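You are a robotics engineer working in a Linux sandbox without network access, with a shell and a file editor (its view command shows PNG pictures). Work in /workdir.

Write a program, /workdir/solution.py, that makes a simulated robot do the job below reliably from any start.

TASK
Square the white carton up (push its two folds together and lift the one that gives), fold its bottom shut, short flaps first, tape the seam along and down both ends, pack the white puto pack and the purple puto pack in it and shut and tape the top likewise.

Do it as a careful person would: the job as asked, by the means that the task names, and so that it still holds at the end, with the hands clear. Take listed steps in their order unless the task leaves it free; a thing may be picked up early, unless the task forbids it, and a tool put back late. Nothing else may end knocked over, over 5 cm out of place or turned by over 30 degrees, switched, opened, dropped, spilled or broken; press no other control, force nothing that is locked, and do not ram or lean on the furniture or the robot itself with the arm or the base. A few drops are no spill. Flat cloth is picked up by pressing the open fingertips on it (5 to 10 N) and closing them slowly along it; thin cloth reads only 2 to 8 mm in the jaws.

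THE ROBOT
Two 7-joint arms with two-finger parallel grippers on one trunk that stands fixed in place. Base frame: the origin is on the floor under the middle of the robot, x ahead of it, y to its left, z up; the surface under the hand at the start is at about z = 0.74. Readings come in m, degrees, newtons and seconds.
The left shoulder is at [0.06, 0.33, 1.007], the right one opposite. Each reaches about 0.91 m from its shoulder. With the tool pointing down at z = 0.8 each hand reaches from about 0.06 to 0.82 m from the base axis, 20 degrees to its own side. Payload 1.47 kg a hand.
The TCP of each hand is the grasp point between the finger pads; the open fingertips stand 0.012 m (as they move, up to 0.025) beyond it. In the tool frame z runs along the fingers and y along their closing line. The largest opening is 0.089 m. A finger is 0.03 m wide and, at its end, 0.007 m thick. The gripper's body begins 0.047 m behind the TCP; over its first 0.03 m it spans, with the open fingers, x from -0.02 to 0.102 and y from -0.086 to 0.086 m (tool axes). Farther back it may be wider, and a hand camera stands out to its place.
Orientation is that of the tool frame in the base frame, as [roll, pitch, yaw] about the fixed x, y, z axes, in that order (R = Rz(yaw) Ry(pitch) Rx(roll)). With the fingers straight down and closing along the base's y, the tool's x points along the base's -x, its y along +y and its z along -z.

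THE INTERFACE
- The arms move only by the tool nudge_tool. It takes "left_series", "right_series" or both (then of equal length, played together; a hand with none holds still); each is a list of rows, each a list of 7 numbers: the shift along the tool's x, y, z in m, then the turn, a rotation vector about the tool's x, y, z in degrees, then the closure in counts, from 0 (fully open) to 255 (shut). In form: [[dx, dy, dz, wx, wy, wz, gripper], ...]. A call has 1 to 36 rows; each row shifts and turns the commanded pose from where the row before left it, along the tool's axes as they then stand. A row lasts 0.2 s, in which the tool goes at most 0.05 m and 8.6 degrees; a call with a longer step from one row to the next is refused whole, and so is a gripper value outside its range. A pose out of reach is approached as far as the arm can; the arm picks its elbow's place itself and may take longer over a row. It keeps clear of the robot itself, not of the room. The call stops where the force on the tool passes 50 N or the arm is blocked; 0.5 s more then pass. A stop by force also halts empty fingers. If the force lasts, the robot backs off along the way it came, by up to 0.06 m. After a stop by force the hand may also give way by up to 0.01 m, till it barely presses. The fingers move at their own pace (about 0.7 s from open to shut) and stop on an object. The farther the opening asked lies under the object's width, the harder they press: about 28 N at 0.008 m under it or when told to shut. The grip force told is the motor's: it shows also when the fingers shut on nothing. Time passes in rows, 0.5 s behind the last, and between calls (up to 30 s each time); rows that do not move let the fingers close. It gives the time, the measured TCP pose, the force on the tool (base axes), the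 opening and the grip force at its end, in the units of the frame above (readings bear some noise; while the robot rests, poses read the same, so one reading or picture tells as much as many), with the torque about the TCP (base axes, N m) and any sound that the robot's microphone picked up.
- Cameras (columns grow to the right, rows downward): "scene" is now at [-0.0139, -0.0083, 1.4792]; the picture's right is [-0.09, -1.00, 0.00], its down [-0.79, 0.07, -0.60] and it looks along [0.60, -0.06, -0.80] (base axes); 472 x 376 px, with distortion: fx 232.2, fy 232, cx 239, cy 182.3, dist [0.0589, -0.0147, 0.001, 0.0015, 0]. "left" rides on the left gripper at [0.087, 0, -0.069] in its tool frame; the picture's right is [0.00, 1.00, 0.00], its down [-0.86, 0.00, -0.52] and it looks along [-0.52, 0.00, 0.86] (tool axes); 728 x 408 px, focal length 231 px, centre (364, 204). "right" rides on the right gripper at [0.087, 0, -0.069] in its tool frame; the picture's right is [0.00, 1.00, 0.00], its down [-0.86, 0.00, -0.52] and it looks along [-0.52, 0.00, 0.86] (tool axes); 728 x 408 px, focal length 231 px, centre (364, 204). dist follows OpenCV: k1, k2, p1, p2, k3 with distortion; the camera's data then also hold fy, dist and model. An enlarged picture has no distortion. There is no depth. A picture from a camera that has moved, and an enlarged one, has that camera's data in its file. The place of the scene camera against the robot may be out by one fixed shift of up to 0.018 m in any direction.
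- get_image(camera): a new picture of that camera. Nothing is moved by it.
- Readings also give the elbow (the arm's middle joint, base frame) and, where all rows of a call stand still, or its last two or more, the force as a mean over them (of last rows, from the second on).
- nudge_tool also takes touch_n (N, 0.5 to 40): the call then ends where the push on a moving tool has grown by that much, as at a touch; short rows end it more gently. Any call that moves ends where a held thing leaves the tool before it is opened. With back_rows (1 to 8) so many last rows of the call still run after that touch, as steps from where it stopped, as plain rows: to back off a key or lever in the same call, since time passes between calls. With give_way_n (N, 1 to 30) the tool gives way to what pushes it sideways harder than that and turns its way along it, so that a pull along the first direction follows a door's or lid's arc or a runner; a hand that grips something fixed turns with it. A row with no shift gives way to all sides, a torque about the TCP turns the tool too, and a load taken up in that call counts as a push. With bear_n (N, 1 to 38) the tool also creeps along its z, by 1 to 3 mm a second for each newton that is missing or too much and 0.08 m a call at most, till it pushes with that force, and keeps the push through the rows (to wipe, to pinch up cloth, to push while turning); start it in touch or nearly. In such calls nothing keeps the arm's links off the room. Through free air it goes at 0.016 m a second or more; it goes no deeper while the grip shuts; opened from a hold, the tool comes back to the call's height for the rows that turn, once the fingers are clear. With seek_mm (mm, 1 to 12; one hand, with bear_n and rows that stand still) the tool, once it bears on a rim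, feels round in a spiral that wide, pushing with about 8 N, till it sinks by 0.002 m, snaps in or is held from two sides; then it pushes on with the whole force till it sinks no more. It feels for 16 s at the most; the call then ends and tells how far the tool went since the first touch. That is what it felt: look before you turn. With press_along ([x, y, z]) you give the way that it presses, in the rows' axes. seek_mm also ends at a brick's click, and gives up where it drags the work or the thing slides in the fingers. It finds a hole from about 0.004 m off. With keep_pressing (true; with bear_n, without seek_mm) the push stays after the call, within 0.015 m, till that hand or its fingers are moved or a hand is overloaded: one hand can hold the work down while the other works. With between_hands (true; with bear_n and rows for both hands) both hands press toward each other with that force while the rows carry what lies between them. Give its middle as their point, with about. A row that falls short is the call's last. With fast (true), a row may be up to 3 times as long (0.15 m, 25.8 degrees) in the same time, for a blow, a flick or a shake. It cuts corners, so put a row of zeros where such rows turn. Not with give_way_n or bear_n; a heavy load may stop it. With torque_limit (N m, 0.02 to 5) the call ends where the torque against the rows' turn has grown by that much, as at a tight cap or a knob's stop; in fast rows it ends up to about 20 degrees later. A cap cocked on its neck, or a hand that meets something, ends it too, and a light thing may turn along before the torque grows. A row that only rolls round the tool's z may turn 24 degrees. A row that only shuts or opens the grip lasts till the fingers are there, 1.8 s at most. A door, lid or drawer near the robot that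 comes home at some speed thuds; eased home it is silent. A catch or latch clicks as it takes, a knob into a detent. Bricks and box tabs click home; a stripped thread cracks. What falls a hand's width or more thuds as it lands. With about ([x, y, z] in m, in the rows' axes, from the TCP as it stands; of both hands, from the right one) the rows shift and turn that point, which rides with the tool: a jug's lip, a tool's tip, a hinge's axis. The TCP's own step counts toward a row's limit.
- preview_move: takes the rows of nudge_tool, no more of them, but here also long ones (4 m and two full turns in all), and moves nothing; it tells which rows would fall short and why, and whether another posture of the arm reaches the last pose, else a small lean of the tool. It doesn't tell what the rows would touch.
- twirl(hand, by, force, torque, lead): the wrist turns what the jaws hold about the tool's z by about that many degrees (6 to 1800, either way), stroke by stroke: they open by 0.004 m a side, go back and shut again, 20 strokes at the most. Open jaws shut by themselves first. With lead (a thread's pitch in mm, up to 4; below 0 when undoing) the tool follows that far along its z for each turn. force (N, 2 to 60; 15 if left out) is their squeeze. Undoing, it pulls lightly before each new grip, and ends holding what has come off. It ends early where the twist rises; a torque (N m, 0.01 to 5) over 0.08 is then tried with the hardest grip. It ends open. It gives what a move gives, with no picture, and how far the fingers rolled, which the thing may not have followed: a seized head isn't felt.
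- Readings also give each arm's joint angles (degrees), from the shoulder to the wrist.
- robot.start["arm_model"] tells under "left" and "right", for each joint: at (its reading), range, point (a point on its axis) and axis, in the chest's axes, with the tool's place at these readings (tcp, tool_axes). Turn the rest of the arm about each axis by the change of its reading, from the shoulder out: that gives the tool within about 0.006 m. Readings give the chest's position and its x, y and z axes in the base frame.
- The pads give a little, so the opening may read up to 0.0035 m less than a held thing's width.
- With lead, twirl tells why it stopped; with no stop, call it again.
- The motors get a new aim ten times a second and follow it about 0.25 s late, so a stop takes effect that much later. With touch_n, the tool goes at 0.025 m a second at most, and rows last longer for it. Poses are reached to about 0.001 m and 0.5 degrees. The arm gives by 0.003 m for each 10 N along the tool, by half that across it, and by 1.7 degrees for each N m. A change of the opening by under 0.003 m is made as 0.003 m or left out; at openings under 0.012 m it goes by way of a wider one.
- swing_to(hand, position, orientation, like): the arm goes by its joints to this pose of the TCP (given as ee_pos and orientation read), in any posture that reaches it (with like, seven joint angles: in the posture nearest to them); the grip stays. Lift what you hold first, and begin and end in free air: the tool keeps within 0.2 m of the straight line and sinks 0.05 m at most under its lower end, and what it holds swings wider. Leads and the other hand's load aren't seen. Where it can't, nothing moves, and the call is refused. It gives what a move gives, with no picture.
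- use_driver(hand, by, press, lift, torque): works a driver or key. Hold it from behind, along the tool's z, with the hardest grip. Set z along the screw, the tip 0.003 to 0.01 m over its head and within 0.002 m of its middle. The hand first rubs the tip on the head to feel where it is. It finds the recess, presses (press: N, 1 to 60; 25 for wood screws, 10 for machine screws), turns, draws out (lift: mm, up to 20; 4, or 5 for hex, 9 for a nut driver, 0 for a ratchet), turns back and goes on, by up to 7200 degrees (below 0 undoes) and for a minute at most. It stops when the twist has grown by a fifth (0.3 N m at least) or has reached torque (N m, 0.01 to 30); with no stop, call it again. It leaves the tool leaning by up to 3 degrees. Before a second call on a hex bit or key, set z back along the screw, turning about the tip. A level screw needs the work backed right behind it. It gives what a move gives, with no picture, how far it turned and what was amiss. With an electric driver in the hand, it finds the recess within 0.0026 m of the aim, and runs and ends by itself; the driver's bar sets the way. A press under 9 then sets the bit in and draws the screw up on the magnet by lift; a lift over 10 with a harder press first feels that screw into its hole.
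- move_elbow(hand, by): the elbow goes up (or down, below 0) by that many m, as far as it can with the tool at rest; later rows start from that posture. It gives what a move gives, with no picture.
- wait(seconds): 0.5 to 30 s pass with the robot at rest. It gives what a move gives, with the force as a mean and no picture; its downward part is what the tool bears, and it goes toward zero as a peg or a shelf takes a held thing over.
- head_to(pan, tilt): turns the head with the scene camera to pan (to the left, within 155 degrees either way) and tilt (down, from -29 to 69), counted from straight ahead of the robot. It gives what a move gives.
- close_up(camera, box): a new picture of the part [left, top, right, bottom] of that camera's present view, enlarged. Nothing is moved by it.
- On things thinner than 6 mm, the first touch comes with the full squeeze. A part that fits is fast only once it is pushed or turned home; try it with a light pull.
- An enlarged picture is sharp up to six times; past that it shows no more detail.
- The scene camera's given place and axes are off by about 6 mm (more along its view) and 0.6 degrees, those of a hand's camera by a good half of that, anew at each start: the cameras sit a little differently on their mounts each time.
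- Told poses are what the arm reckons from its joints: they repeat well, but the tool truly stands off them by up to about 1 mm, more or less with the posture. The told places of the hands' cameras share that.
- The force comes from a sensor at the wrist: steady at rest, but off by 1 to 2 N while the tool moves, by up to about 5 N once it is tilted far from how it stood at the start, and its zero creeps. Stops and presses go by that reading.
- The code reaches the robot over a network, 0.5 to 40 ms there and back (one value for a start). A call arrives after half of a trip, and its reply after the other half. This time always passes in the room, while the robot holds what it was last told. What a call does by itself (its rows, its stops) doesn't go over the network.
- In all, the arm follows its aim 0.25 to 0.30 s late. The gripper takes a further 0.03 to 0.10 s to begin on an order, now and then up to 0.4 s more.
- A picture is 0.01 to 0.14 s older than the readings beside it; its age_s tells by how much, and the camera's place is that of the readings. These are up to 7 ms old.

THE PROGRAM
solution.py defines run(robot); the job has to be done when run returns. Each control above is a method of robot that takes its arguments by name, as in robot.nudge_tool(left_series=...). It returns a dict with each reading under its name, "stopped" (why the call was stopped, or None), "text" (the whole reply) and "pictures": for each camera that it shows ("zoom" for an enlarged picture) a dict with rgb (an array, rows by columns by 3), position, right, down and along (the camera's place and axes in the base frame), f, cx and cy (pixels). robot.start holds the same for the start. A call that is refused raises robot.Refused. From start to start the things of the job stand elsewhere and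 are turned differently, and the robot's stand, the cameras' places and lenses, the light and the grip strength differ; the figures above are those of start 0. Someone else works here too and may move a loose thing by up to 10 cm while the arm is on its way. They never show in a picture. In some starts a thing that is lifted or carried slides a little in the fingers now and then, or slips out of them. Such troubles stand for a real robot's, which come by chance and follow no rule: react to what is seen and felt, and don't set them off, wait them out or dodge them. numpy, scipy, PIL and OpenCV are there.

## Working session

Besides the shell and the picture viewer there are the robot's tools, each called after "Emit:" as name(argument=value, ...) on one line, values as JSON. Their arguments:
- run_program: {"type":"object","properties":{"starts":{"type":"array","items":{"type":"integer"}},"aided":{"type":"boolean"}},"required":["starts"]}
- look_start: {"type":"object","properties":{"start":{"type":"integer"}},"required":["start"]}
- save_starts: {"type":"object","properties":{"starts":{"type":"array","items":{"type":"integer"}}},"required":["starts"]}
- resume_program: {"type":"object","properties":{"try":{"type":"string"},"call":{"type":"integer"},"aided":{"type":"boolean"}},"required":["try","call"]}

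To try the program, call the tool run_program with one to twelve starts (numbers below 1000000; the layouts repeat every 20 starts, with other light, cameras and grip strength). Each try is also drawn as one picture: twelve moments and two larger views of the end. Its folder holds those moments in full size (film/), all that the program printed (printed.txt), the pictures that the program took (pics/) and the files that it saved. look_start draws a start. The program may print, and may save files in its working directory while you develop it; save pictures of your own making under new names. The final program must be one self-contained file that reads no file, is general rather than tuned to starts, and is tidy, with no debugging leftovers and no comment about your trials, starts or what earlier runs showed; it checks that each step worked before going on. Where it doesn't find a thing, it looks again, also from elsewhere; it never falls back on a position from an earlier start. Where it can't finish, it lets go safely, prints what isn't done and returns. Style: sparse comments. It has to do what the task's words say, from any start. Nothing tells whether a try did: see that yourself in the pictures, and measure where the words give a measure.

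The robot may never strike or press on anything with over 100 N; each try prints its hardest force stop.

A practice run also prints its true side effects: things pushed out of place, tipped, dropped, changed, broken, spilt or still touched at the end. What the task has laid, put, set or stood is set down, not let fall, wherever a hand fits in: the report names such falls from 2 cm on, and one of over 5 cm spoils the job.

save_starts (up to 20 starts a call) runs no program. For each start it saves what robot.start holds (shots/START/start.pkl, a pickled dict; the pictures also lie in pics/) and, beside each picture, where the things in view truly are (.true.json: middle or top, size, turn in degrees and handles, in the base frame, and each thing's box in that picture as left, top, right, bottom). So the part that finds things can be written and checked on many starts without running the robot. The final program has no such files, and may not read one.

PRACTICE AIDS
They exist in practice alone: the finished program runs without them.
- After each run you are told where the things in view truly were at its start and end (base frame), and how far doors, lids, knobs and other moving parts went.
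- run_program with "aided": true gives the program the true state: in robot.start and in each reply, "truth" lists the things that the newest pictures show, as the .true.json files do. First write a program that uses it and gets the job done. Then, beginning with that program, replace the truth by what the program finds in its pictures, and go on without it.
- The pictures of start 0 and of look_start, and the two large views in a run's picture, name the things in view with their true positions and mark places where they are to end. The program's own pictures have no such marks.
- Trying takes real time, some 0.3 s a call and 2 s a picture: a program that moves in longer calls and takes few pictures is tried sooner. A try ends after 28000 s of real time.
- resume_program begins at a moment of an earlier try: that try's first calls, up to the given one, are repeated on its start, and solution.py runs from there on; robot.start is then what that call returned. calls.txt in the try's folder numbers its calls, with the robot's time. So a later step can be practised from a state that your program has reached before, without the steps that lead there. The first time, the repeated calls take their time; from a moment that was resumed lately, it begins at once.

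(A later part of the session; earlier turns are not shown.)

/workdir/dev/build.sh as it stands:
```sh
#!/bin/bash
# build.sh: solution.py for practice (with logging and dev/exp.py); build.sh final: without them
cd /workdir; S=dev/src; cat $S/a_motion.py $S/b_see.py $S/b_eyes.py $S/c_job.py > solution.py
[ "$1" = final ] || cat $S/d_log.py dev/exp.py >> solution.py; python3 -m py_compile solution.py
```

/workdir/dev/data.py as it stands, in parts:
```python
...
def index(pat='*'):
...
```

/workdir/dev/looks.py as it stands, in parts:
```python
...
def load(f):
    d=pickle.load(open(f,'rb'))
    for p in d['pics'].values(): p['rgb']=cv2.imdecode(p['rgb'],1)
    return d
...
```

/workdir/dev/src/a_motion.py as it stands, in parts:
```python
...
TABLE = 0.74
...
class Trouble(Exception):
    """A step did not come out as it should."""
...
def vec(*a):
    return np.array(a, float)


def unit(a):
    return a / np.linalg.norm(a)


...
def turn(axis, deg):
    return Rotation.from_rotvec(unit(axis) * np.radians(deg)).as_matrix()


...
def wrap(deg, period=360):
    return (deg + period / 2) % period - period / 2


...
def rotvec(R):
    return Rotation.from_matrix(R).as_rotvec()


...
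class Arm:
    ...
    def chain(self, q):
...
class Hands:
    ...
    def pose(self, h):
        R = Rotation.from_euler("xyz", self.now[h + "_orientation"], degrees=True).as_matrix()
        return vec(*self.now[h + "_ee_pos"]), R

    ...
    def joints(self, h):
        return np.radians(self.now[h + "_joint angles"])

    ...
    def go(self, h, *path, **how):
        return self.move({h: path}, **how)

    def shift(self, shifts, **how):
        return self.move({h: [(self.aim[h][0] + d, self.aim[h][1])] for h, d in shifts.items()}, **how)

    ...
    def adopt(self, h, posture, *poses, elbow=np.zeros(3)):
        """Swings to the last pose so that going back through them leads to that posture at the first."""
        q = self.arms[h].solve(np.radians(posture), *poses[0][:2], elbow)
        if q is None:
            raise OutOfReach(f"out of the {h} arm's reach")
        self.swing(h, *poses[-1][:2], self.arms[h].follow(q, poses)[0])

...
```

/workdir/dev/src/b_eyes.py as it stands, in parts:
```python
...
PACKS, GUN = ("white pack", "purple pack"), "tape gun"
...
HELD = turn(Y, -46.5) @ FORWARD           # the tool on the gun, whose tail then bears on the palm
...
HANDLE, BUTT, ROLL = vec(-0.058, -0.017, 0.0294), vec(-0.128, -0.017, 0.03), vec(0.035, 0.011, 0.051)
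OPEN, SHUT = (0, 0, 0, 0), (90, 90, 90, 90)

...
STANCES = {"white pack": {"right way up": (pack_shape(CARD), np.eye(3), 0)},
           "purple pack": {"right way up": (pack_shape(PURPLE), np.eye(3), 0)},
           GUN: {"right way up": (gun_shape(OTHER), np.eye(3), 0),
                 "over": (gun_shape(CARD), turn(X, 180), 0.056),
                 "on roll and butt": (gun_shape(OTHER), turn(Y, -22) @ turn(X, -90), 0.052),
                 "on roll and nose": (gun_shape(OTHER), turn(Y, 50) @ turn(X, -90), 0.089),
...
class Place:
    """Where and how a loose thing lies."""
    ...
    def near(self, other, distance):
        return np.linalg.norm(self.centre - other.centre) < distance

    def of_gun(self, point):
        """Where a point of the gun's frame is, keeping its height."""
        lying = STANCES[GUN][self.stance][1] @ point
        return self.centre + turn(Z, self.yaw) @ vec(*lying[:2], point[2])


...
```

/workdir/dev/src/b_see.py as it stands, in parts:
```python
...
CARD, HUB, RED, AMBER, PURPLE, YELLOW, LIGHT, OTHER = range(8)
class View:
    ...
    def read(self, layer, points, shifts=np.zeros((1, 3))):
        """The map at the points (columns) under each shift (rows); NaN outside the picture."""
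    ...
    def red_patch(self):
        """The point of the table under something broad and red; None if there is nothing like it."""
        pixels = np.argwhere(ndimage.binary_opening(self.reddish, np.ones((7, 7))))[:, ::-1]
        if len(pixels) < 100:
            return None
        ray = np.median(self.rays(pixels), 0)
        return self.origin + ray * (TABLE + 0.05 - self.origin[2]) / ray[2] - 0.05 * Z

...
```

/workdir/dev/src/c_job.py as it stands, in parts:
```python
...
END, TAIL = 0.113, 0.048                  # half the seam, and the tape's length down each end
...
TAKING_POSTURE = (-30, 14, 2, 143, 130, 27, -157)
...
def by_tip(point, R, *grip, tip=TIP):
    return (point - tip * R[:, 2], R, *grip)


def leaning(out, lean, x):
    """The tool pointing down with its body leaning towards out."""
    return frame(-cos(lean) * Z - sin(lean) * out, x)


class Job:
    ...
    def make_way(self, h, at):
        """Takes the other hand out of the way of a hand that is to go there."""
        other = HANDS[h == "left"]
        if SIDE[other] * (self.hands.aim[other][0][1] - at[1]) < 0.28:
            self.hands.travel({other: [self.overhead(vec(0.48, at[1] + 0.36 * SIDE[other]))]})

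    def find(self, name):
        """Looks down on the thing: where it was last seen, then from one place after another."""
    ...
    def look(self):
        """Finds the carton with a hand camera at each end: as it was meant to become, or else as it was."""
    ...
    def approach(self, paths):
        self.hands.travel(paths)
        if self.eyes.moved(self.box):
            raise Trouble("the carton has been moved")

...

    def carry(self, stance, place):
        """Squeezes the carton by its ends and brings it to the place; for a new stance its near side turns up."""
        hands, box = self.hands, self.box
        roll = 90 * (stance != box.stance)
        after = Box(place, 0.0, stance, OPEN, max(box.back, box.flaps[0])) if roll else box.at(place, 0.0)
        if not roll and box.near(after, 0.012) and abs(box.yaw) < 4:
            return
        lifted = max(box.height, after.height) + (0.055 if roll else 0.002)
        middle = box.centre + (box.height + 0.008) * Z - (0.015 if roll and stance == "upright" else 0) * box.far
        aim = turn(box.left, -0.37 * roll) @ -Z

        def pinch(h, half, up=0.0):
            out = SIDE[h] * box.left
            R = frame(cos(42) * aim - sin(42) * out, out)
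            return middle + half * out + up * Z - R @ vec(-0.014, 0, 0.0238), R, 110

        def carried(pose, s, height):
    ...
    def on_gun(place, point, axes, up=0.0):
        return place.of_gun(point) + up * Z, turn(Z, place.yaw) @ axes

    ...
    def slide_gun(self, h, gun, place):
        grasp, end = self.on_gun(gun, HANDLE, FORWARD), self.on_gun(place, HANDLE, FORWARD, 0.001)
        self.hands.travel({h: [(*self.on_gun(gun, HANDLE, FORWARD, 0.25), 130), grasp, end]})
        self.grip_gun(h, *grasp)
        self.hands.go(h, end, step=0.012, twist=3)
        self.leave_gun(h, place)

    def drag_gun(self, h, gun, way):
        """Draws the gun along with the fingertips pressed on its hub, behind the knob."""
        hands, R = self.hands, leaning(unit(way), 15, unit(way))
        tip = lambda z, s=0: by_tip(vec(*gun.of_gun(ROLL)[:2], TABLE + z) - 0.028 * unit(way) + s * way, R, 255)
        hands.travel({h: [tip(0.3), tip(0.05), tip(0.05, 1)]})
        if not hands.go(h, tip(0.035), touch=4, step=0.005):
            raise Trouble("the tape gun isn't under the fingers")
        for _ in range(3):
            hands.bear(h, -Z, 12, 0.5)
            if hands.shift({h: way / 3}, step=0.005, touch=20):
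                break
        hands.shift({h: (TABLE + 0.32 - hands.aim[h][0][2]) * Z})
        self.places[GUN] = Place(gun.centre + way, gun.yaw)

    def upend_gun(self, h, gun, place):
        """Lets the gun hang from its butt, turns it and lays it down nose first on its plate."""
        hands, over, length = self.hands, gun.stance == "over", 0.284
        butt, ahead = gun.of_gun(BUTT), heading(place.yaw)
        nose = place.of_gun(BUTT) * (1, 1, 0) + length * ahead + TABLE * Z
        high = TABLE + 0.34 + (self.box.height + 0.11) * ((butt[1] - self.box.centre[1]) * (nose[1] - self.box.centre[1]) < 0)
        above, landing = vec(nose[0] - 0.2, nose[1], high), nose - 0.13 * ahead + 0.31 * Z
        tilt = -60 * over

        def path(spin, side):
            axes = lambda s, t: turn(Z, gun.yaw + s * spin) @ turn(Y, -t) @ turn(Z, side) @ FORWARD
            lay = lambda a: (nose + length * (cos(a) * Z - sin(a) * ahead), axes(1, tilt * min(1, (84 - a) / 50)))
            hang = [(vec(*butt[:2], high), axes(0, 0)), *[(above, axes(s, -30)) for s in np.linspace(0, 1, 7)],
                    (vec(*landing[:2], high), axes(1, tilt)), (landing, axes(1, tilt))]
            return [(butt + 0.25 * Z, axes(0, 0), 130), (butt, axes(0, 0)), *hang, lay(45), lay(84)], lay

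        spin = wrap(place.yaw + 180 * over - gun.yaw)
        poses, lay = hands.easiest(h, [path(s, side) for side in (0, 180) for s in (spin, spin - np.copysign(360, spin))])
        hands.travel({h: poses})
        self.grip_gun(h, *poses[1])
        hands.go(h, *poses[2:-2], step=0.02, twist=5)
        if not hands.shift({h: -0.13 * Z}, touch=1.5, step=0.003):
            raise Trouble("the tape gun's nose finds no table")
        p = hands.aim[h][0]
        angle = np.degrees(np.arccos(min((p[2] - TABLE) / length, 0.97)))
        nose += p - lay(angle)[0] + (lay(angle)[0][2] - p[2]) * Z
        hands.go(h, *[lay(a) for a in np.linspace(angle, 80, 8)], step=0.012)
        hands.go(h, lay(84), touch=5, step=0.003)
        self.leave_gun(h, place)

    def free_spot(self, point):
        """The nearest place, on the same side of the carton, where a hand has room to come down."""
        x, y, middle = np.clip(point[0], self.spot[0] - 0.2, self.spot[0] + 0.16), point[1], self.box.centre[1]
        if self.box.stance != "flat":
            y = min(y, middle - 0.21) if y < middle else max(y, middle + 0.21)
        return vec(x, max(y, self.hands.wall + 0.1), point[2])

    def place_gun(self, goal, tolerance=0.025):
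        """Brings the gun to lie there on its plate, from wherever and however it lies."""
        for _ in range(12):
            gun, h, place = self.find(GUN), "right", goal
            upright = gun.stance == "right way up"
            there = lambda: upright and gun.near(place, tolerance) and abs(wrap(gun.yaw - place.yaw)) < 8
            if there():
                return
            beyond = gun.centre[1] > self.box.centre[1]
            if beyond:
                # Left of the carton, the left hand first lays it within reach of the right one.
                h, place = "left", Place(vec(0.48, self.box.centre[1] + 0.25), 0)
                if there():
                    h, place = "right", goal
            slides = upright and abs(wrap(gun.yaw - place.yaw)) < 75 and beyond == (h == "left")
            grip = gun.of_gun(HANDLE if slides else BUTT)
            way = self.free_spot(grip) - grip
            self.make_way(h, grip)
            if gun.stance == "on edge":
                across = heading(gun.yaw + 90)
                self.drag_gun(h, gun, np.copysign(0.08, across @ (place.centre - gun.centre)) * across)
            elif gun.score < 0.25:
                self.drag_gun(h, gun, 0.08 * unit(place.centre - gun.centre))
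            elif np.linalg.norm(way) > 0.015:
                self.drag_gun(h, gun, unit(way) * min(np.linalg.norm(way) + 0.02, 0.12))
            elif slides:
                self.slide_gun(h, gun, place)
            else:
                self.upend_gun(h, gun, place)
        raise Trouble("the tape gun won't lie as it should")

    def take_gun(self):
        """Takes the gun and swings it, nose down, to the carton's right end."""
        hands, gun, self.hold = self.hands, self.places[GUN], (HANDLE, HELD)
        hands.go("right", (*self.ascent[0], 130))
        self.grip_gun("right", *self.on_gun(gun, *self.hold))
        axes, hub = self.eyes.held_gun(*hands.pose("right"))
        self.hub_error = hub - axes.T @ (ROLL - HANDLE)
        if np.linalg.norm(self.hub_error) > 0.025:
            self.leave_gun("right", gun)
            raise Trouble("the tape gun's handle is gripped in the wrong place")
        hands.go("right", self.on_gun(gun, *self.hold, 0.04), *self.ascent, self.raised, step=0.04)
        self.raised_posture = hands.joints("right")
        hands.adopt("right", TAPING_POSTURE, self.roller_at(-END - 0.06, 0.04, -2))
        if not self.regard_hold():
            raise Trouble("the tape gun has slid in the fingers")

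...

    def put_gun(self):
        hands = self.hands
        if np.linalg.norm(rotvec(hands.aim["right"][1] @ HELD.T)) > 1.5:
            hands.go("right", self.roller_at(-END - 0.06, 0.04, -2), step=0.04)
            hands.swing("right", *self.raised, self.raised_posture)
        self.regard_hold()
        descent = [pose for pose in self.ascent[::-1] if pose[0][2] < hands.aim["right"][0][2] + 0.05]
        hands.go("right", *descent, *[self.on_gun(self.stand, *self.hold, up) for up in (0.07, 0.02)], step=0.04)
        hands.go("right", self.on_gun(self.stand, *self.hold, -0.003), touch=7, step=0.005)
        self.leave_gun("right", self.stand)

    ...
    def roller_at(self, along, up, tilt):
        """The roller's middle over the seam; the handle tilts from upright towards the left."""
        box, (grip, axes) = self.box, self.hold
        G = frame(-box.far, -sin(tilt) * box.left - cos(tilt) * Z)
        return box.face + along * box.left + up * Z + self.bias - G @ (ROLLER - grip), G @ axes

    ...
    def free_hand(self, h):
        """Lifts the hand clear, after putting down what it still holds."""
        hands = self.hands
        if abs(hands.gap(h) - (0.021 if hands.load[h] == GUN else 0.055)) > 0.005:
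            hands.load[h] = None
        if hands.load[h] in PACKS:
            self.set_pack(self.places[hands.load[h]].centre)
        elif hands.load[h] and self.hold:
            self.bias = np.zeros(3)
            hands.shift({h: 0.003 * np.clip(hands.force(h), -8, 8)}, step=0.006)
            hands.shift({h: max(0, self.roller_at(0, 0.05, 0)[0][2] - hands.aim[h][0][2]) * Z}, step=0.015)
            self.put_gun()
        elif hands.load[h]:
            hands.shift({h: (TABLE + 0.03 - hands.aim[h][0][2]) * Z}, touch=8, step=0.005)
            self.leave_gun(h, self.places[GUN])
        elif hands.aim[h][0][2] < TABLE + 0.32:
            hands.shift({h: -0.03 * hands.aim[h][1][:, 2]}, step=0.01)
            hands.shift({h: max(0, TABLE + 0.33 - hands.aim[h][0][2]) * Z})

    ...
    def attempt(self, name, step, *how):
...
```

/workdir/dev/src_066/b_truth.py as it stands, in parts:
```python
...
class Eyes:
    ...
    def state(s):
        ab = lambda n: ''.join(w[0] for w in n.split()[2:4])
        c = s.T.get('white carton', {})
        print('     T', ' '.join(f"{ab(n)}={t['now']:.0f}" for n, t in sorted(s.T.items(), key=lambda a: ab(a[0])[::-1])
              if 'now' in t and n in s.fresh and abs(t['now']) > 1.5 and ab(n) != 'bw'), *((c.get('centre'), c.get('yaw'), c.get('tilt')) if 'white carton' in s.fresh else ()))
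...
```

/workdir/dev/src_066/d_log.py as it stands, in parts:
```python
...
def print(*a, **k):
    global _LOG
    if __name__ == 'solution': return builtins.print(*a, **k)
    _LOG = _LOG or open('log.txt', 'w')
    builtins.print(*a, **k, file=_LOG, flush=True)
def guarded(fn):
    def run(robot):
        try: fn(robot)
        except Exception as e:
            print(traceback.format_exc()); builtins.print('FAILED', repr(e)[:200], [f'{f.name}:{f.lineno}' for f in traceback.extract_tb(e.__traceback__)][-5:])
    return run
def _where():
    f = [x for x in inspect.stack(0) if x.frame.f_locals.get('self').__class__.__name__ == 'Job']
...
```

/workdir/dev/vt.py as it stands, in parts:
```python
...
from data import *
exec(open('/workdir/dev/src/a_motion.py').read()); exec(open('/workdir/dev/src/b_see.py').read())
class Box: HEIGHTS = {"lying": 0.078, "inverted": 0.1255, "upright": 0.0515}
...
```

```bash
cd /workdir && cat > dev/sub.py <<'EOF'
A,B,E,C=('/workdir/dev/src/'+n for n in ('a_motion.py','b_see.py','b_eyes.py','c_job.py'))
def sub(f, a, b):
    s=open(f).read(); assert s.count(a)==1, (f, a, s.count(a)); open(f,'w').write(s.replace(a,b))
EOF
cd dev && python3 - <<'EOF'
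from sub import *
sub(B,'ndimage.binary_opening(self.reddish, np.ones((7, 7))))[:, ::-1]\n        if len(pixels) < 100:','ndimage.binary_opening(self.maps[RED] > 0.1, np.ones((7, 7))))[:, ::-1]\n        if len(pixels) < 300:')
sub(C,'''        """Draws the gun along with the fingertips pressed on its hub, behind the knob."""
        hands, R = self.hands, leaning(unit(way), 15, unit(way))
        tip = lambda z, s=0: by_tip(vec(*gun.of_gun(ROLL)[:2], TABLE + z) - 0.028 * unit(way) + s * way, R, 255)
''','''        """Draws the gun along with the fingertips pressed on its roll, behind the knob; on edge, this topples it."""
        hands, R = self.hands, leaning(unit(way), 15, unit(way))
        start = gun.of_gun(ROLL - 0.023 * Z) * (1, 1, 0) - 0.028 * unit(way) * (gun.stance in LYING)
        tip = lambda z, s=0: by_tip(start + (TABLE + z) * Z + s * way, R, 255)
''')
sub(C,'''landing = vec(nose[0] - 0.2, nose[1], high), nose - 0.13 * ahead + 0.31 * Z''','''landing = vec(nose[0] - 0.2, nose[1], high), nose - 0.09 * ahead + 0.31 * Z''')
s=open(C).read(); i=s.index('    def place_gun('); j=s.index('    def take_gun(')
s=s[:i]+'''    def place_gun(self, goal, tolerance=0.025):
        """Brings the gun to lie there on its plate, from wherever and however it lies."""
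        for _ in range(12):
            gun = self.find(GUN)
            upright, beyond = gun.stance == "right way up", gun.centre[1] > self.box.centre[1]
            there = lambda place, off: upright and gun.near(place, off) and abs(wrap(gun.yaw - place.yaw)) < 8
            if there(goal, tolerance):
                return
            # Left of the carton, the left hand first lays it within reach of the right one.
            relay = Place(vec(0.5, self.box.centre[1] + 0.25), 0)
            h, room = ("left", relay) if beyond and not there(relay, 0.04) else ("right", self.stand)
            slides = upright and abs(wrap(gun.yaw - room.yaw)) < 75 and beyond == (h == "left")
            grip = gun.of_gun(HANDLE if slides else BUTT)
            way, homeward = self.free_spot(grip) - grip, 0.07 * unit(room.centre + 0.03 * X - gun.centre)
            self.make_way(h, grip)
            try:
                if gun.stance not in LYING:
                    self.drag_gun(h, gun, self.toppling(gun))
                elif gun.score < 0.25:
                    self.drag_gun(h, gun, homeward)
                elif np.linalg.norm(way) > 0.015:
                    self.drag_gun(h, gun, unit(way) * min(np.linalg.norm(way) + 0.02, 0.12))
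                elif slides:
                    self.slide_gun(h, gun, goal if h == "right" else room)
                else:
                    self.upend_gun(h, gun, room)
            except OutOfReach:
                self.drag_gun(h, gun, homeward)
        raise Trouble("the tape gun won't lie as it should")

'''+s[j:]
open(C,'w').write(s)
sub(C,'''    def place_gun(self, goal''','''    def toppling(self, gun):
        """The way to tip a gun that stands on edge: onto its plate if there is room."""
        way, roll = 0.08 * unit(gun.of_gun(ROLL * (1, 1, 0)) * (1, 1, 0) - gun.of_gun(ROLL) * (1, 1, 0)), gun.of_gun(ROLL)
        lack = lambda point: np.linalg.norm(self.free_spot(point) - point)
        return way if lack(roll + way) <= lack(roll - way) + 0.01 else -way

    def place_gun(self, goal''')
sub(E,'''OPEN, SHUT = ''','''LYING = ("right way up", "over")
OPEN, SHUT = ''')
sub(C,'''        lifted = max(box.height, after.height) + (0.055 if roll else 0.002)
''','''        if box.centre[1] < hands.wall + 0.44:
            self.push_left(hands.wall + 0.47 - box.centre[1])
            return self.carry(stance, place)
        lifted = max(box.height, after.height) + (0.055 if roll else 0.002)
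''')
sub(C,'''    def carry(self, stance, place):''','''    def push_left(self, distance):
        hands, box = self.hands, self.box
        R = leaning(-box.left, 30, -box.left)
        tip = lambda s, up=0.0: by_tip(box.top + (s - 0.125) * box.left + (up - 0.03) * Z, R, 255)
        self.approach({"right": [tip(-0.02, 0.2), tip(-0.02), tip(distance)]})
        hands.go("right", tip(-0.02), tip(distance), step=0.01, touch=10)
        hands.shift({"right": 0.2 * Z - 0.02 * box.left})
        if self.look().near(box, 0.01):
            raise Trouble("the carton is too near the wall")

    def carry(self, stance, place):''')
sub(C,'''            hands.shift({h: max(0, self.roller_at(0, 0.05, 0)[0][2] - hands.aim[h][0][2]) * Z}, step=0.015)
            self.put_gun()''','''            hands.shift({h: max(0, self.roller_at(0, 0.09, 0)[0][2] - hands.aim[h][0][2]) * Z}, step=0.015)
            self.put_gun(0.09)''')
sub(C,'''    def put_gun(self):
        hands = self.hands
        if np.linalg.norm(rotvec(hands.aim["right"][1] @ HELD.T)) > 1.5:
            hands.go("right", self.roller_at(-END - 0.06, 0.04, -2), step=0.04)''','''    def put_gun(self, clear=0.04):
        hands = self.hands
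        if np.linalg.norm(rotvec(hands.aim["right"][1] @ HELD.T)) > 1.5:
            hands.go("right", *[self.roller_at(-END - 0.06, up, -2) for up in (clear, 0.04)], step=0.04)''')
EOF
grep -n "def free_hand" -A22 src/c_job.py | head -5; sed -n 60,100p fake.py
```

```text
629:    def free_hand(self, h):
630-        """Lifts the hand clear, after putting down what it still holds."""
631-        hands = self.hands
632-        if abs(hands.gap(h) - (0.021 if hands.load[h] == GUN else 0.055)) > 0.005:
633-            hands.load[h] = None
        return j.places.get(name) or M.Place(t['centre'],t['yaw'])
    a,b=(np.array(T['white carton '+k]['centre']) for k in ('left wall','back wall')); u=M.unit((b-a)*[1,1,0])
    E.thing=thing; E.carton=lambda *g:g[0]; E.search=lambda box:box.at(a+.111*u,np.degrees(np.arctan2(u[1],u[0]))+90)
    E.moved=E.reversed=lambda b:False; E.flap=lambda *a:60; E.taped=lambda b:b.flaps==M.SHUT; E.inside=lambda *a:True
    E.table_end=lambda g:r.wall; E.held_gun=lambda p,R:(M.HELD,M.HELD.T@(M.ROLL-M.HANDLE))
    j.roll=lambda *st,step=.006:j.hands.go('right',*[j.pressing(*x) for x in st],step=step,twist=4); j.hands.bear=lambda *a:None
    return r,j
def report(n,r,fn):
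    import io,contextlib
    o=io.StringIO()
    with contextlib.redirect_stdout(o):
        try: fn(); e=''
        except M.Trouble as x: e=str(x)+' | '+(o.getvalue().splitlines() or [''])[-1]
    open(f'/tmp/fake{n}.txt','w').write(o.getvalue())
    return ' '.join(map(str,(n,f'{r.t:.0f}s',o.getvalue().count('SW'),'swings',e,[(k[1],round(float(v[0]),3),*v[1:]) for k,v in r.worst.items() if v[0]<{'lim':8,'clr':.015,'arms':.015}[k[1]]])))
def whole(n):
    r,j=setup(n)
    return report(n,r,lambda:[step(*how) for _,step,*how in j.steps()])
if __name__=='__main__':
    from multiprocessing import Pool
    with Pool(2) as P:
        for o in P.imap(whole,map(int,sys.argv[1:])): print(o,flush=True)
```

```bash
cd /workdir/dev && python3 - <<'EOF'
from sub import *
sub(C,'''        way, roll = 0.08 * unit(gun.of_gun(ROLL * (1, 1, 0)) * (1, 1, 0) - gun.of_gun(ROLL) * (1, 1, 0)), gun.of_gun(ROLL)
        lack = lambda point: np.linalg.norm(self.free_spot(point) - point)
''','''        way, roll = -0.08 * turn(Z, gun.yaw) @ STANCES[GUN][gun.stance][1][:, 2], gun.of_gun(ROLL)
        lack = lambda point: np.linalg.norm(self.free_spot(point, 0.04) - point)
''')
sub(C,'''    def free_spot(self, point):''','''    def free_spot(self, point, back=0.2):''')
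sub(C,'''self.spot[0] - 0.2, self.spot[0] + 0.16)''','''self.spot[0] - back, self.spot[0] + 0.16)''')
EOF
cat > exp_drill.py <<'EOF'


class Dropper:
    """Practice only: lets the gun go at a random moment of its flight."""
    def __init__(s, robot):
        s.r, s.start, s.Refused, s.job, s.clock = robot, robot.start, robot.Refused, None, None
        s.rng = np.random.default_rng(int(robot.start['pictures']['scene']['rgb'].sum()) % 100000 + SEED)
    def __getattr__(s, k): return getattr(s.r, k)
    def due(s, dt):
        j = s.job
        if s.clock is None or j.hands.load['right'] != GUN or not j.hold: return False
        s.clock -= dt
        return s.clock < 0
    def drop(s, rows):
        s.clock = None
        s.r.nudge_tool(right_series=rows + [[0] * 6 + [40]] * 3)
        r = dict(s.r.nudge_tool(right_series=[[0] * 6 + [255]] * 4))
        print('DROP', _where(), np.round(r['right_ee_pos'], 3))
        r['stopped'] = 'stopped in row 1 (right hand): the held thing left the tool'
        return r
    def nudge_tool(s, **k):
        rows = k.get('right_series')
        if rows and 'touch_n' not in k and s.due(.2 * len(rows)):
            n = max(1, len(rows) + int(s.clock / .2))
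            return s.drop(rows[:n - 1] + [r[:6] + [40] for r in rows[n - 1:n + 1]])
        return s.r.nudge_tool(**k)
    def swing_to(s, **k):
        if k['hand'] == 'right' and s.due(3):
            f = np.clip(1 + s.clock / 3, .1, .95); H = s.job.hands
            q = H.joints('right') * (1 - f) + f * np.radians(k['like']); p, R = H.arms['right'].chain(q)[:2]
            try: s.r.swing_to(hand='right', position=p.tolist(), orientation=Rotation.from_matrix(R).as_euler('xyz', degrees=True).tolist(), like=np.degrees(q).tolist())
            except s.r.Refused: pass
            return s.drop([])
        return s.r.swing_to(**k)


SEED, DRILLS = 0, 4
def run(robot):
    d = Dropper(robot); job = d.job = Job(d)
    def drill(state):
        job.place_gun(job.stand)
        if state: return
        job.carry(job.box.stance, job.spot)
        job.bias = np.zeros(3)
        job.hands.adopt("right", TAKING_POSTURE, *[job.on_gun(job.places[GUN], HANDLE, HELD, up) for up in (0, 0.05)], *job.ascent)
        d.clock = d.rng.uniform(.6, 13.5); state.append(1)
        job.take_gun()
        job.hands.go("right", job.roller_at(-END - 0.04, -0.01, -2), job.roller_at(-END - 0.04, -TAIL, -2))
        job.put_gun(); d.clock = None
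    def steps():
        for s in job.steps():
            yield s
            if s[0].startswith('tape the'):
                for k in range(DRILLS): yield f'drill {k}', drill, []
    for name, step, *how in steps():
        try: job.attempt(name, step, *how)
        except Trouble as why:
            builtins.print(f"Not done: {name} ({why})"); return
    print("The carton is done")
run = guarded(run)
EOF
cp exp_drill.py exp.py; cd ..; dev/build.sh; python3 dev/fake.py 3 6 11 14 2>&1 | cut -c1-300
```

```text
3 671s 27 swings  []
6 654s 23 swings  []
11 668s 25 swings  []
14 675s 25 swings  []
```

Emit:
run_program(starts=[1,3,6,9], aided=true)

```text
start 1: the program ran to its end; ended at 1353 s after 759 calls; force stops 0; side effects: none; picture: runs/070_start1/film.png
truly, at the start (base frame, m): white carton middle [0.459, -0.1, 0.741], turned -73.0 degrees; white puto pack middle [0.425, 0.087, 0.762], turned 13.0 degrees; white carton inside top [0.416, -0.113, 0.818], turned -73.0 degrees; purple puto pack middle [0.54, 0.217, 0.762], turned -20.0 degrees; white carton left bottom flap middle [0.368, -0.091, 0.748], turned to 0.0 degrees (shut 90.0, open 0.0); white carton front bottom flap middle [0.375, -0.125, 0.741], turned to 0.0 degrees (shut 90.0, open 0.0); white carton left wall middle [0.449, -0.066, 0.748], turned to 2.0 degrees (shut 90.0, open 0.0); white carton back bottom flap middle [0.418, -0.269, 0.75], turned to 0.0 degrees (shut 90.0, open 0.0); white carton left top flap middle [0.53, -0.042, 0.748], turned to 0.0 degrees (shut 90.0, open 0.0); white carton back wall middle [0.503, -0.243, 0.75], turned to 178.0 degrees (shut 90.0, open 0.0); white carton front top flap middle [0.543, -0.074, 0.741], turned to 0.0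 degrees (shut 90.0, open 0.0); white carton back top flap middle [0.587, -0.218, 0.75], turned to 0.0 degrees (shut 90.0, open 0.0)
truly, at the end (base frame, m): white carton middle [0.538, -0.159, 0.791], turned -90.0 degrees; red tape gun middle [0.57, -0.514, 0.769], turned 12.0 degrees; white carton left top flap middle [0.461, -0.085, 0.838], turned to 89.9 degrees (shut 90.0, open 0.0); white carton left wall middle [0.461, -0.047, 0.791], turned to 89.9 degrees (shut 90.0, open 0.0); white carton back top flap middle [0.422, -0.159, 0.841], turned to 90.1 degrees (shut 90.0, open 0.0); white carton front top flap middle [0.5, -0.159, 0.841], turned to 90.2 degrees (shut 90.0, open 0.0); white carton right top flap middle [0.461, -0.232, 0.838], turned to 89.9 degrees (shut 90.0, open 0.0); white carton right wall middle [0.461, -0.27, 0.791], turned to 89.9 degrees (shut 90.0, open 0.0); white carton back wall middle [0.384, -0.159, 0.791], turned to 90.1 degrees (shut 90.0, open 0.0)
truly, parts that move: white carton left bottom flap turns from 90 (shut) to 0 (open) degrees: 0 at the start, 0 to 113 on the way, 89.7 at the end; white carton front bottom flap turns from 90 (shut) to 0 (open) degrees: 0 at the start, 0 to 90.3 on the way, 90 at the end; white carton left wall turns from 90 (shut) to 0 (open) degrees: 2 at the start, 2 to 135 on the way, 89.9 at the end; white carton back bottom flap turns from 90 (shut) to 0 (open) degrees: 0 at the start, 0 to 90.3 on the way, 90 at the end; white carton left top flap turns from 90 (shut) to 0 (open) degrees: 0 at the start, 0 to 113.2 on the way, 89.9 at the end; white carton back wall turns from 90 (shut) to 0 (open) degrees: 178 at the start, 45 to 178 on the way, 90.1 at the end; white carton front top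 flap turns from 90 (shut) to 0 (open) degrees: 0 at the start, -1.6 to 90.3 on the way, 90.2 at the end; white carton back top flap turns from 90 (shut) to 0 (open) degrees: 0 at the start, -3.4 to 90.3 on the way, 90.1 at the end

start 3: the program ran to its end; ended at 573 s after 321 calls; force stops 0; side effects: none; picture: runs/070_start3/film.png
truly, at the start (base frame, m): white carton middle [0.366, -0.015, 0.741], turned -90.0 degrees; white puto pack middle [0.424, 0.156, 0.762], turned 0.0 degrees; white carton inside top [0.321, -0.015, 0.818], turned -90.0 degrees; purple puto pack middle [0.381, 0.318, 0.762], turned 57.0 degrees; white carton left wall middle [0.366, 0.02, 0.748], turned to 2.0 degrees (shut 90.0, open 0.0); white carton left top flap middle [0.451, 0.02, 0.748], turned to 0.0 degrees (shut 90.0, open 0.0); white carton front top flap middle [0.454, -0.015, 0.741], turned to 0.0 degrees (shut 90.0, open 0.0); white carton left bottom flap middle [0.281, 0.02, 0.748], turned to 0.0 degrees (shut 90.0, open 0.0); white carton front bottom flap middle [0.278, -0.015, 0.741], turned to 0.0 degrees (shut 90.0, open 0.0); white carton back wall middle [0.366, -0.165, 0.75], turned to 178.0 degrees (shut 90.0, open 0.0); white carton back top flap middle [0.454, -0.165, 0.75], turned to 0.0 degrees (shut 90.0, open 0.0); white carton back bottom flap middle [0.278, -0.165, 0.75], turned to 0.0 degrees (shut 90.0, open 0.0); carton leaflet middle [0.735, -0.09, 0.873], turned -90.0 degrees
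truly, at the end (base frame, m): white carton middle [0.336, -0.16, 0.865], turned -90.0 degrees; white puto pack middle [0.38, 0.339, 0.762], turned 0.0 degrees; white carton inside top [0.413, -0.159, 0.91], turned -90.0 degrees; purple puto pack middle [0.379, 0.48, 0.762], turned 0.0 degrees; white carton left bottom flap middle [0.412, -0.086, 0.912], turned to 90.0 degrees (shut 90.0, open 0.0); white carton left wall middle [0.412, -0.048, 0.865], turned to 89.8 degrees (shut 90.0, open 0.0); red tape gun middle [0.405, -0.596, 0.769], turned 6.0 degrees; white carton front bottom flap middle [0.374, -0.16, 0.915], turned to 90.2 degrees (shut 90.0, open 0.0); white carton back bottom flap middle [0.451, -0.159, 0.915], turned to 90.3 degrees (shut 90.0, open 0.0); white carton right wall middle [0.414, -0.271, 0.865], turned to 89.8 degrees (shut 90.0, open 0.0); white carton right bottom flap middle [0.413, -0.233, 0.912], turned to 90.0 degrees (shut 90.0, open 0.0); white carton left top flap middle [0.412, -0.048, 0.781], turned to -0.0 degrees (shut 90.0, open 0.0); white carton back wall middle [0.489, -0.159, 0.865], turned to 90.2 degrees (shut 90.0, open 0.0); white carton right top flap middle [0.414, -0.271, 0.781], turned to 0.0 degrees (shut 90.0, open 0.0); white carton front top flap middle [0.336, -0.16, 0.778], turned to 0.1 degrees (shut 90.0, open 0.0); white carton back top flap middle [0.489, -0.159, 0.778], turned to 1.3 degrees (shut 90.0, open 0.0)
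truly, parts that move: white carton left wall turns from 90 (shut) to 0 (open) degrees: 2 at the start, 2 to 134.9 on the way, 89.8 at the end; white carton left top flap turns from 90 (shut) to 0 (open) degrees: 0 at the start, 0 to 0 on the way, -0 at the end; white carton front top flap turns from 90 (shut) to 0 (open) degrees: 0 at the start, -1.5 to 1 on the way, 0.1 at the end; white carton left bottom flap turns from 90 (shut) to 0 (open) degrees: 0 at the start, 0 to 112.9 on the way, 90 at the end; white carton front bottom flap turns from 90 (shut) to 0 (open) degrees: 0 at the start, 0 to 90.3 on the way, 90.2 at the end; white carton back wall turns from 90 (shut) to 0 (open) degrees: 178 at the start, 45.1 to 178 on the way, 90.2 at the end; white carton back top flap turns from 90 (shut) to 0 (open) degrees: 0 at the start, -0.1 to 3.6 on the way, 1.3 at the end; white carton back bottom flap turns from 90 (shut) to 0 (open) degrees: 0 at the start, 0 to 90.3 on the way, 90.3 at the end
Not done: drill 0 (gave up after 10 tries)

start 6: the program ran to its end; ended at 592 s after 368 calls; force stops 0; side effects: tape gun on the floor; picture: runs/070_start6/film.png
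truly, at the start (base frame, m): white carton middle [0.516, -0.015, 0.741], turned -90.0 degrees; white puto pack middle [0.546, 0.17, 0.762], turned -2.0 degrees; white carton inside top [0.471, -0.015, 0.818], turned -90.0 degrees; purple puto pack middle [0.616, 0.321, 0.762], turned -161.0 degrees; white carton back bottom flap middle [0.428, -0.165, 0.75], turned to 0.0 degrees (shut 90.0, open 0.0); white carton back wall middle [0.516, -0.165, 0.75], turned to 178.0 degrees (shut 90.0, open 0.0); white carton front bottom flap middle [0.428, -0.015, 0.741], turned to 0.0 degrees (shut 90.0, open 0.0); white carton back top flap middle [0.604, -0.165, 0.75], turned to 0.0 degrees (shut 90.0, open 0.0); white carton left bottom flap middle [0.431, 0.02, 0.748], turned to 0.0 degrees (shut 90.0, open 0.0); white carton left wall middle [0.516, 0.02, 0.748], turned to 2.0 degrees (shut 90.0, open 0.0); white carton front top flap middle [0.604, -0.015, 0.741], turned to 0.0 degrees (shut 90.0, open 0.0); white carton left top flap middle [0.601, 0.02, 0.748], turned to 0.0 degrees (shut 90.0, open 0.0); red tape gun middle [0.54, -0.416, 0.769], turned 10.0 degrees
truly, at the end (base frame, m): white carton middle [0.402, -0.135, 0.865], turned -93.0 degrees; white puto pack middle [0.451, 0.34, 0.762], turned 0.0 degrees; white carton inside top [0.479, -0.139, 0.91], turned -93.0 degrees; purple puto pack middle [0.45, 0.481, 0.762], turned 180.0 degrees; white carton front bottom flap middle [0.44, -0.137, 0.915], turned to 90.2 degrees (shut 90.0, open 0.0); white carton right bottom flap middle [0.475, -0.212, 0.912], turned to 90.0 degrees (shut 90.0, open 0.0); white carton back bottom flap middle [0.517, -0.141, 0.915], turned to 90.3 degrees (shut 90.0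, open 0.0); white carton left bottom flap middle [0.483, -0.065, 0.912], turned to 90.0 degrees (shut 90.0, open 0.0); white carton right wall middle [0.473, -0.25, 0.865], turned to 89.9 degrees (shut 90.0, open 0.0); white carton back wall middle [0.555, -0.143, 0.865], turned to 90.1 degrees (shut 90.0, open 0.0); white carton left wall middle [0.485, -0.027, 0.865], turned to 89.9 degrees (shut 90.0, open 0.0); white carton front top flap middle [0.403, -0.135, 0.778], turned to 1.0 degrees (shut 90.0, open 0.0); white carton back top flap middle [0.555, -0.143, 0.778], turned to -0.1 degrees (shut 90.0, open 0.0); white carton left top flap middle [0.485, -0.027, 0.781], turned to 0.0 degrees (shut 90.0, open 0.0)
truly, parts that move: white carton back bottom flap turns from 90 (shut) to 0 (open) degrees: 0 at the start, 0 to 90.3 on the way, 90.3 at the end; white carton back wall turns from 90 (shut) to 0 (open) degrees: 178 at the start, 45 to 178 on the way, 90.1 at the end; white carton front bottom flap turns from 90 (shut) to 0 (open) degrees: 0 at the start, 0 to 90.3 on the way, 90.2 at the end; white carton back top flap turns from 90 (shut) to 0 (open) degrees: 0 at the start, -0.1 to 3.4 on the way, -0.1 at the end; white carton left bottom flap turns from 90 (shut) to 0 (open) degrees: 0 at the start, 0 to 117.2 on the way, 90 at the end; white carton left wall turns from 90 (shut) to 0 (open) degrees: 2 at the start, 2 to 135 on the way, 89.9 at the end; white carton front top flap turns from 90 (shut) to 0 (open) degrees: 0 at the start, -1.3 to 1.5 on the way, 1 at the end; white carton left top flap turns from 90 (shut) to 0 (open) degrees: 0 at the start, 0 to 0 on the way, 0 at the end
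Not done: drill 0 (gave up after 10 tries)

start 9: the program ran to its end; ended at 1108 s after 631 calls; force stops 0; side effects: tape gun on the floor; picture: runs/070_start9/film.png
truly, at the start (base frame, m): white carton middle [0.582, -0.168, 0.741], turned -84.0 degrees; white puto pack middle [0.572, 0.013, 0.762], turned -11.0 degrees; white carton inside top [0.537, -0.173, 0.818], turned -84.0 degrees; purple puto pack middle [0.514, 0.165, 0.762], turned 20.0 degrees; white carton back bottom flap middle [0.511, -0.327, 0.75], turned to 0.0 degrees (shut 90.0, open 0.0); white carton front bottom flap middle [0.494, -0.178, 0.741], turned to 0.0 degrees (shut 90.0, open 0.0); white carton back wall middle [0.598, -0.317, 0.75], turned to 178.0 degrees (shut 90.0, open 0.0); white carton left bottom flap middle [0.494, -0.143, 0.748], turned to 0.0 degrees (shut 90.0, open 0.0); white carton left wall middle [0.578, -0.133, 0.748], turned to 2.0 degrees (shut 90.0, open 0.0); white carton back top flap middle [0.686, -0.307, 0.75], turned to 0.0 degrees (shut 90.0, open 0.0); white carton left top flap middle [0.662, -0.124, 0.748], turned to 0.0 degrees (shut 90.0, open 0.0); white carton front top flap middle [0.669, -0.159, 0.741], turned to 0.0 degrees (shut 90.0, open 0.0); red tape gun middle [0.618, -0.567, 0.769], turned -5.0 degrees
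truly, at the end (base frame, m): white carton middle [0.429, -0.064, 0.865], turned -68.0 degrees; white puto pack middle [0.449, 0.34, 0.762], turned 0.0 degrees; white carton inside top [0.5, -0.035, 0.91], turned -68.0 degrees; purple puto pack middle [0.449, 0.479, 0.762], turned 0.0 degrees; white carton front bottom flap middle [0.465, -0.05, 0.915], turned to 90.1 degrees (shut 90.0, open 0.0); white carton right bottom flap middle [0.528, -0.103, 0.912], turned to 89.8 degrees (shut 90.0, open 0.0); white carton left bottom flap middle [0.473, 0.033, 0.912], turned to 89.8 degrees (shut 90.0, open 0.0); white carton left wall middle [0.458, 0.068, 0.865], turned to 89.9 degrees (shut 90.0, open 0.0); white carton back bottom flap middle [0.536, -0.021, 0.915], turned to 90.1 degrees (shut 90.0, open 0.0); white carton right wall middle [0.543, -0.139, 0.865], turned to 89.9 degrees (shut 90.0, open 0.0); white carton back wall middle [0.571, -0.006, 0.865], turned to 90.1 degrees (shut 90.0, open 0.0); white carton left top flap middle [0.458, 0.068, 0.781], turned to 0.2 degrees (shut 90.0, open 0.0); white carton front top flap middle [0.43, -0.064, 0.778], turned to 0.1 degrees (shut 90.0, open 0.0)
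truly, parts that move: white carton back bottom flap turns from 90 (shut) to 0 (open) degrees: 0 at the start, 0 to 90.3 on the way, 90.1 at the end; white carton front bottom flap turns from 90 (shut) to 0 (open) degrees: 0 at the start, 0 to 90.3 on the way, 90.1 at the end; white carton back wall turns from 90 (shut) to 0 (open) degrees: 178 at the start, 45.1 to 178 on the way, 90.1 at the end; white carton left bottom flap turns from 90 (shut) to 0 (open) degrees: 0 at the start, 0 to 120 on the way, 89.8 at the end; white carton left wall turns from 90 (shut) to 0 (open) degrees: 2 at the start, 2 to 134.9 on the way, 89.9 at the end; white carton back top flap turns from 90 (shut) to 0 (open) degrees: 0 at the start, 0 to 3.1 on the way, 0.9 at the end; white carton left top flap turns from 90 (shut) to 0 (open) degrees: 0 at the start, 0 to 0.2 on the way, 0.2 at the end; white carton front top flap turns from 90 (shut) to 0 (open) degrees: 0 at the start, -1.4 to 1.1 on the way, 0.1 at the end
Not done: drill 3 (gave up after 10 tries)
```

```bash
cd /workdir; dev/build.sh final; cat > dev/dr.sh <<'EOF'
#!/bin/bash
# dr.sh RUN_startN [n]: drops, gun sightings, handling and troubles
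grep -E "^DROP|thing (tape gun|None)|^[A-Za-z][A-Za-z_ 0-9]+: |(drag|upend|slide)_gun.*q\[|thud" /workdir/runs/$1/log.txt | awk '/DROP|thud/{p=1} p' | sed -E 's/\b0\./\./g; s/; the commanded pose.*//; s/ +/ /g; s/thing tape gun //; s/^[0-9]+ (drag|upend|slide)_gun.*/\1/; s/^[0-9]+ .*thud.*/thud/; s/ err\[[^]]*\]//; s/.*held thing left the tool/lost/' | uniq | head -${2:-40} | cut -c1-90 | tr '\n' ';'; echo
EOF
chmod +x dev/dr.sh; for s in 1 3 6 9; do echo "== $s"; dev/dr.sh 070_start$s 70; done
```

```text
== 1
DROP put_gun:1213 [ .462 -.374 1.156];lost; V75 right [ .541 -.546] 73 s=.35 -0 t0;slide; V76 right [ .54 -.502] 6 s=.55 -0 t0; V77 right [ .54 -.502] 6 s=.55 -0 t0;DROP take_gun:1198 [ .486 -.528 .99 ];lost; V88 right [ .496 -.543] 23 s=.42 -0 t0;slide; V89 right [ .539 -.503] 6 s=.54 -0 t0; V90 right [ .539 -.503] 6 s=.56 -0 t0; V94 right [ .54 -.502] 5 s=.55 -1 t0;DROP take_gun:1200 [ .465 -.36 1.09 ];lost; V102 over [ .293 -.349] 11 s=.13 -29 t174; V103 over [ .294 -.366] 40 s=.41 -0 t174;drag; V104 over [ .383 -.367] 40 s=.42 0 t175;upend; V105 right [ .53 -.504] 5 s=.46 -1 t0; V106 right [ .53 -.505] 5 s=.53 -1 t0; V155 right [ .53 -.505] 5 s=.54 -1 t0; V171 right [ .54 -.502] 5 s=.53 -1 t0; V175 right [ .539 -.502] 5 s=.55 -1 t0; V179 right [ .54 -.502] 5 s=.55 -1 t0;DROP attempt:1351 [ .463 -.354 .996];lost; V188 over [ .576 -.473] -144 s=.39 0 t180;drag; V189 over [ .491 -.473] -143 s=.44 1 t176;upend; V190 right [ .519 -.505] 5 s=.38 -1 t0; V191 right [ .519 -.505] 6 s=.54 -0 t0; V201 right [ .541 -.503] 5 s=.56 -1 t0;slide; V202 right [ .57 -.517] 12 s=.54 -0 t0;
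== 3
DROP put_gun:1217 [ .431 -.447 1.07 ];lost; V77 right [ .409 -.593] 6 s=.29 0 t0; V78 right [ .407 -.594] 5 s=.52 -1 t0;drag;drill 0: the right arm would meet the wall; V82 right [ .407 -.594] 6 s=.53 -0 t0;drag;drill 0: the right arm would meet the wall; V86 right [ .408 -.594] 5 s=.55 -1 t0;drag;drill 0: the right arm would meet the wall; V90 right [ .408 -.594] 5 s=.53 -1 t0;drag;drill 0: the right arm would meet the wall; V94 right [ .408 -.594] 5 s=.53 -1 t0;drag;drill 0: the right arm would meet the wall; V98 right [ .407 -.594] 6 s=.55 -0 t0;drag;drill 0: the right arm would meet the wall; V102 right [ .407 -.594] 5 s=.54 -1 t0;drag;drill 0: the right arm would meet the wall; V106 right [ .408 -.594] 6 s=.54 -0 t0;drag;drill 0: the right arm would meet the wall; V110 right [ .408 -.594] 6 s=.56 -0 t0;drag;drill 0: the right arm would meet the wall;
== 6
DROP take_gun:1200 [ .485 -.33 1.15 ];thud;lost; V73 thing None; V74 thing None; V75 thing None; V76 thing None;drill 0: the tape gun is nowhere to be seen; V80 thing None; V81 thing None; V82 thing None; V83 thing None;drill 0: the tape gun is nowhere to be seen; V87 thing None; V88 thing None; V89 thing None; V90 thing None;drill 0: the tape gun is nowhere to be seen; V94 thing None; V95 thing None; V96 thing None; V97 thing None;drill 0: the tape gun is nowhere to be seen; V101 thing None; V102 thing None; V103 thing None; V104 thing None;drill 0: the tape gun is nowhere to be seen; V108 thing None; V109 thing None; V110 thing None; V111 thing None;drill 0: the tape gun is nowhere to be seen; V115 thing None; V116 thing None; V117 thing None; V118 thing None;drill 0: the tape gun is nowhere to be seen; V122 thing None; V123 thing None; V124 thing None; V125 thing None;drill 0: the tape gun is nowhere to be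 seen; V129 thing None; V130 thing None; V131 thing None; V132 thing None;drill 0: the tape gun is nowhere to be seen;
== 9
thud;lost; V74 right [ .545 -.529] 75 s=.29 -0 t0; V75 right [ .544 -.53 ] 75 s=.60 -0 t0; V76 right [ .544 -.53 ] 75 s=.19 -0 t0; V77 right [ .544 -.531] 75 s=.62 -0 t0; V78 right [ .544 -.53 ] 75 s=.18 -0 t0; V79 thing None;slide; V80 right [ .579 -.498] 5 s=.49 -1 t0;DROP put_gun:1214 [ .476 -.343 1.174];lost;backing off: the tape gun isn't seen in the hand; V97 over [ .517 -.245] 3 s=.37 3 t176; V98 over [ .518 -.244] -0 s=.35 -0 t176;upend; V99 right [ .574 -.5 ] 5 s=.48 -1 t0; V100 right [ .573 -.5 ] 5 s=.50 -1 t0;DROP put_gun:1214 [ .507 -.359 1.099];lost; V112 right [ .56 -.513] 69 s=.20 -1 t0; V113 right [ .56 -.513] 69 s=.61 -1 t0; V114 right [ .56 -.513] 69 s=.21 -1 t0; V115 right [ .56 -.514] 69 s=.65 -1 t0; V116 right [ .56 -.513] 69 s=.21 -1 t0; V117 thing None;drag; V118 right [ .629 -.496] 69 s=.30 0 t0; V119 right [ .63 -.496] 68 s=.65 -1 t0; V120 right [ .63 -.497] 69 s=.28 0 t0; V121 right [ .63 -.497] 68 s=.62 -1 t0; V122 right [ .63 -.496] 69 s=.28 0 t0; V123 thing None;slide; V124 right [ .582 -.499] 5 s=.52 -1 t0; V125 right [ .581 -.499] 5 s=.50 -1 t0;DROP put_gun:1214 [ .489 -.364 1.165];lost; V140 right [ .577 -.584] 61 s=.59 -0 t0; V141 right [ .577 -.584] 61 s=.27 -0 t0; V142 right [ .577 -.584] 60 s=.64 -1 t0; V143 right [ .577 -.584] 61 s=.27 -0 t0; V144 right [ .576 -.584] 60 s=.65 -1 t0; V145 right [ .577 -.584] 61 s=.29 -0 t0; V146 thing None;slide; V147 right [ .58 -.499] 5 s=.51 -1 t0; V148 right [ .579 -.498] 5 s=.51 -1 t0;DROP take_gun:1200 [ .503 -.349 1.109];lost; V162 thing None; V163 thing None; V164 thing None; V165 thing None;drill 3: the tape gun is nowhere to be seen; V169 thing None; V170 thing None; V171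 thing None; V172 thing None;drill 3: the tape gun is nowhere to be seen; V176 thing None; V177 thing None; V178 thing None; V179 thing None;drill 3: the tape gun is nowhere to be seen; V183 thing None; V184 thing None; V185 thing None; V186 thing None;drill 3: the tape gun is nowhere to be seen;
```

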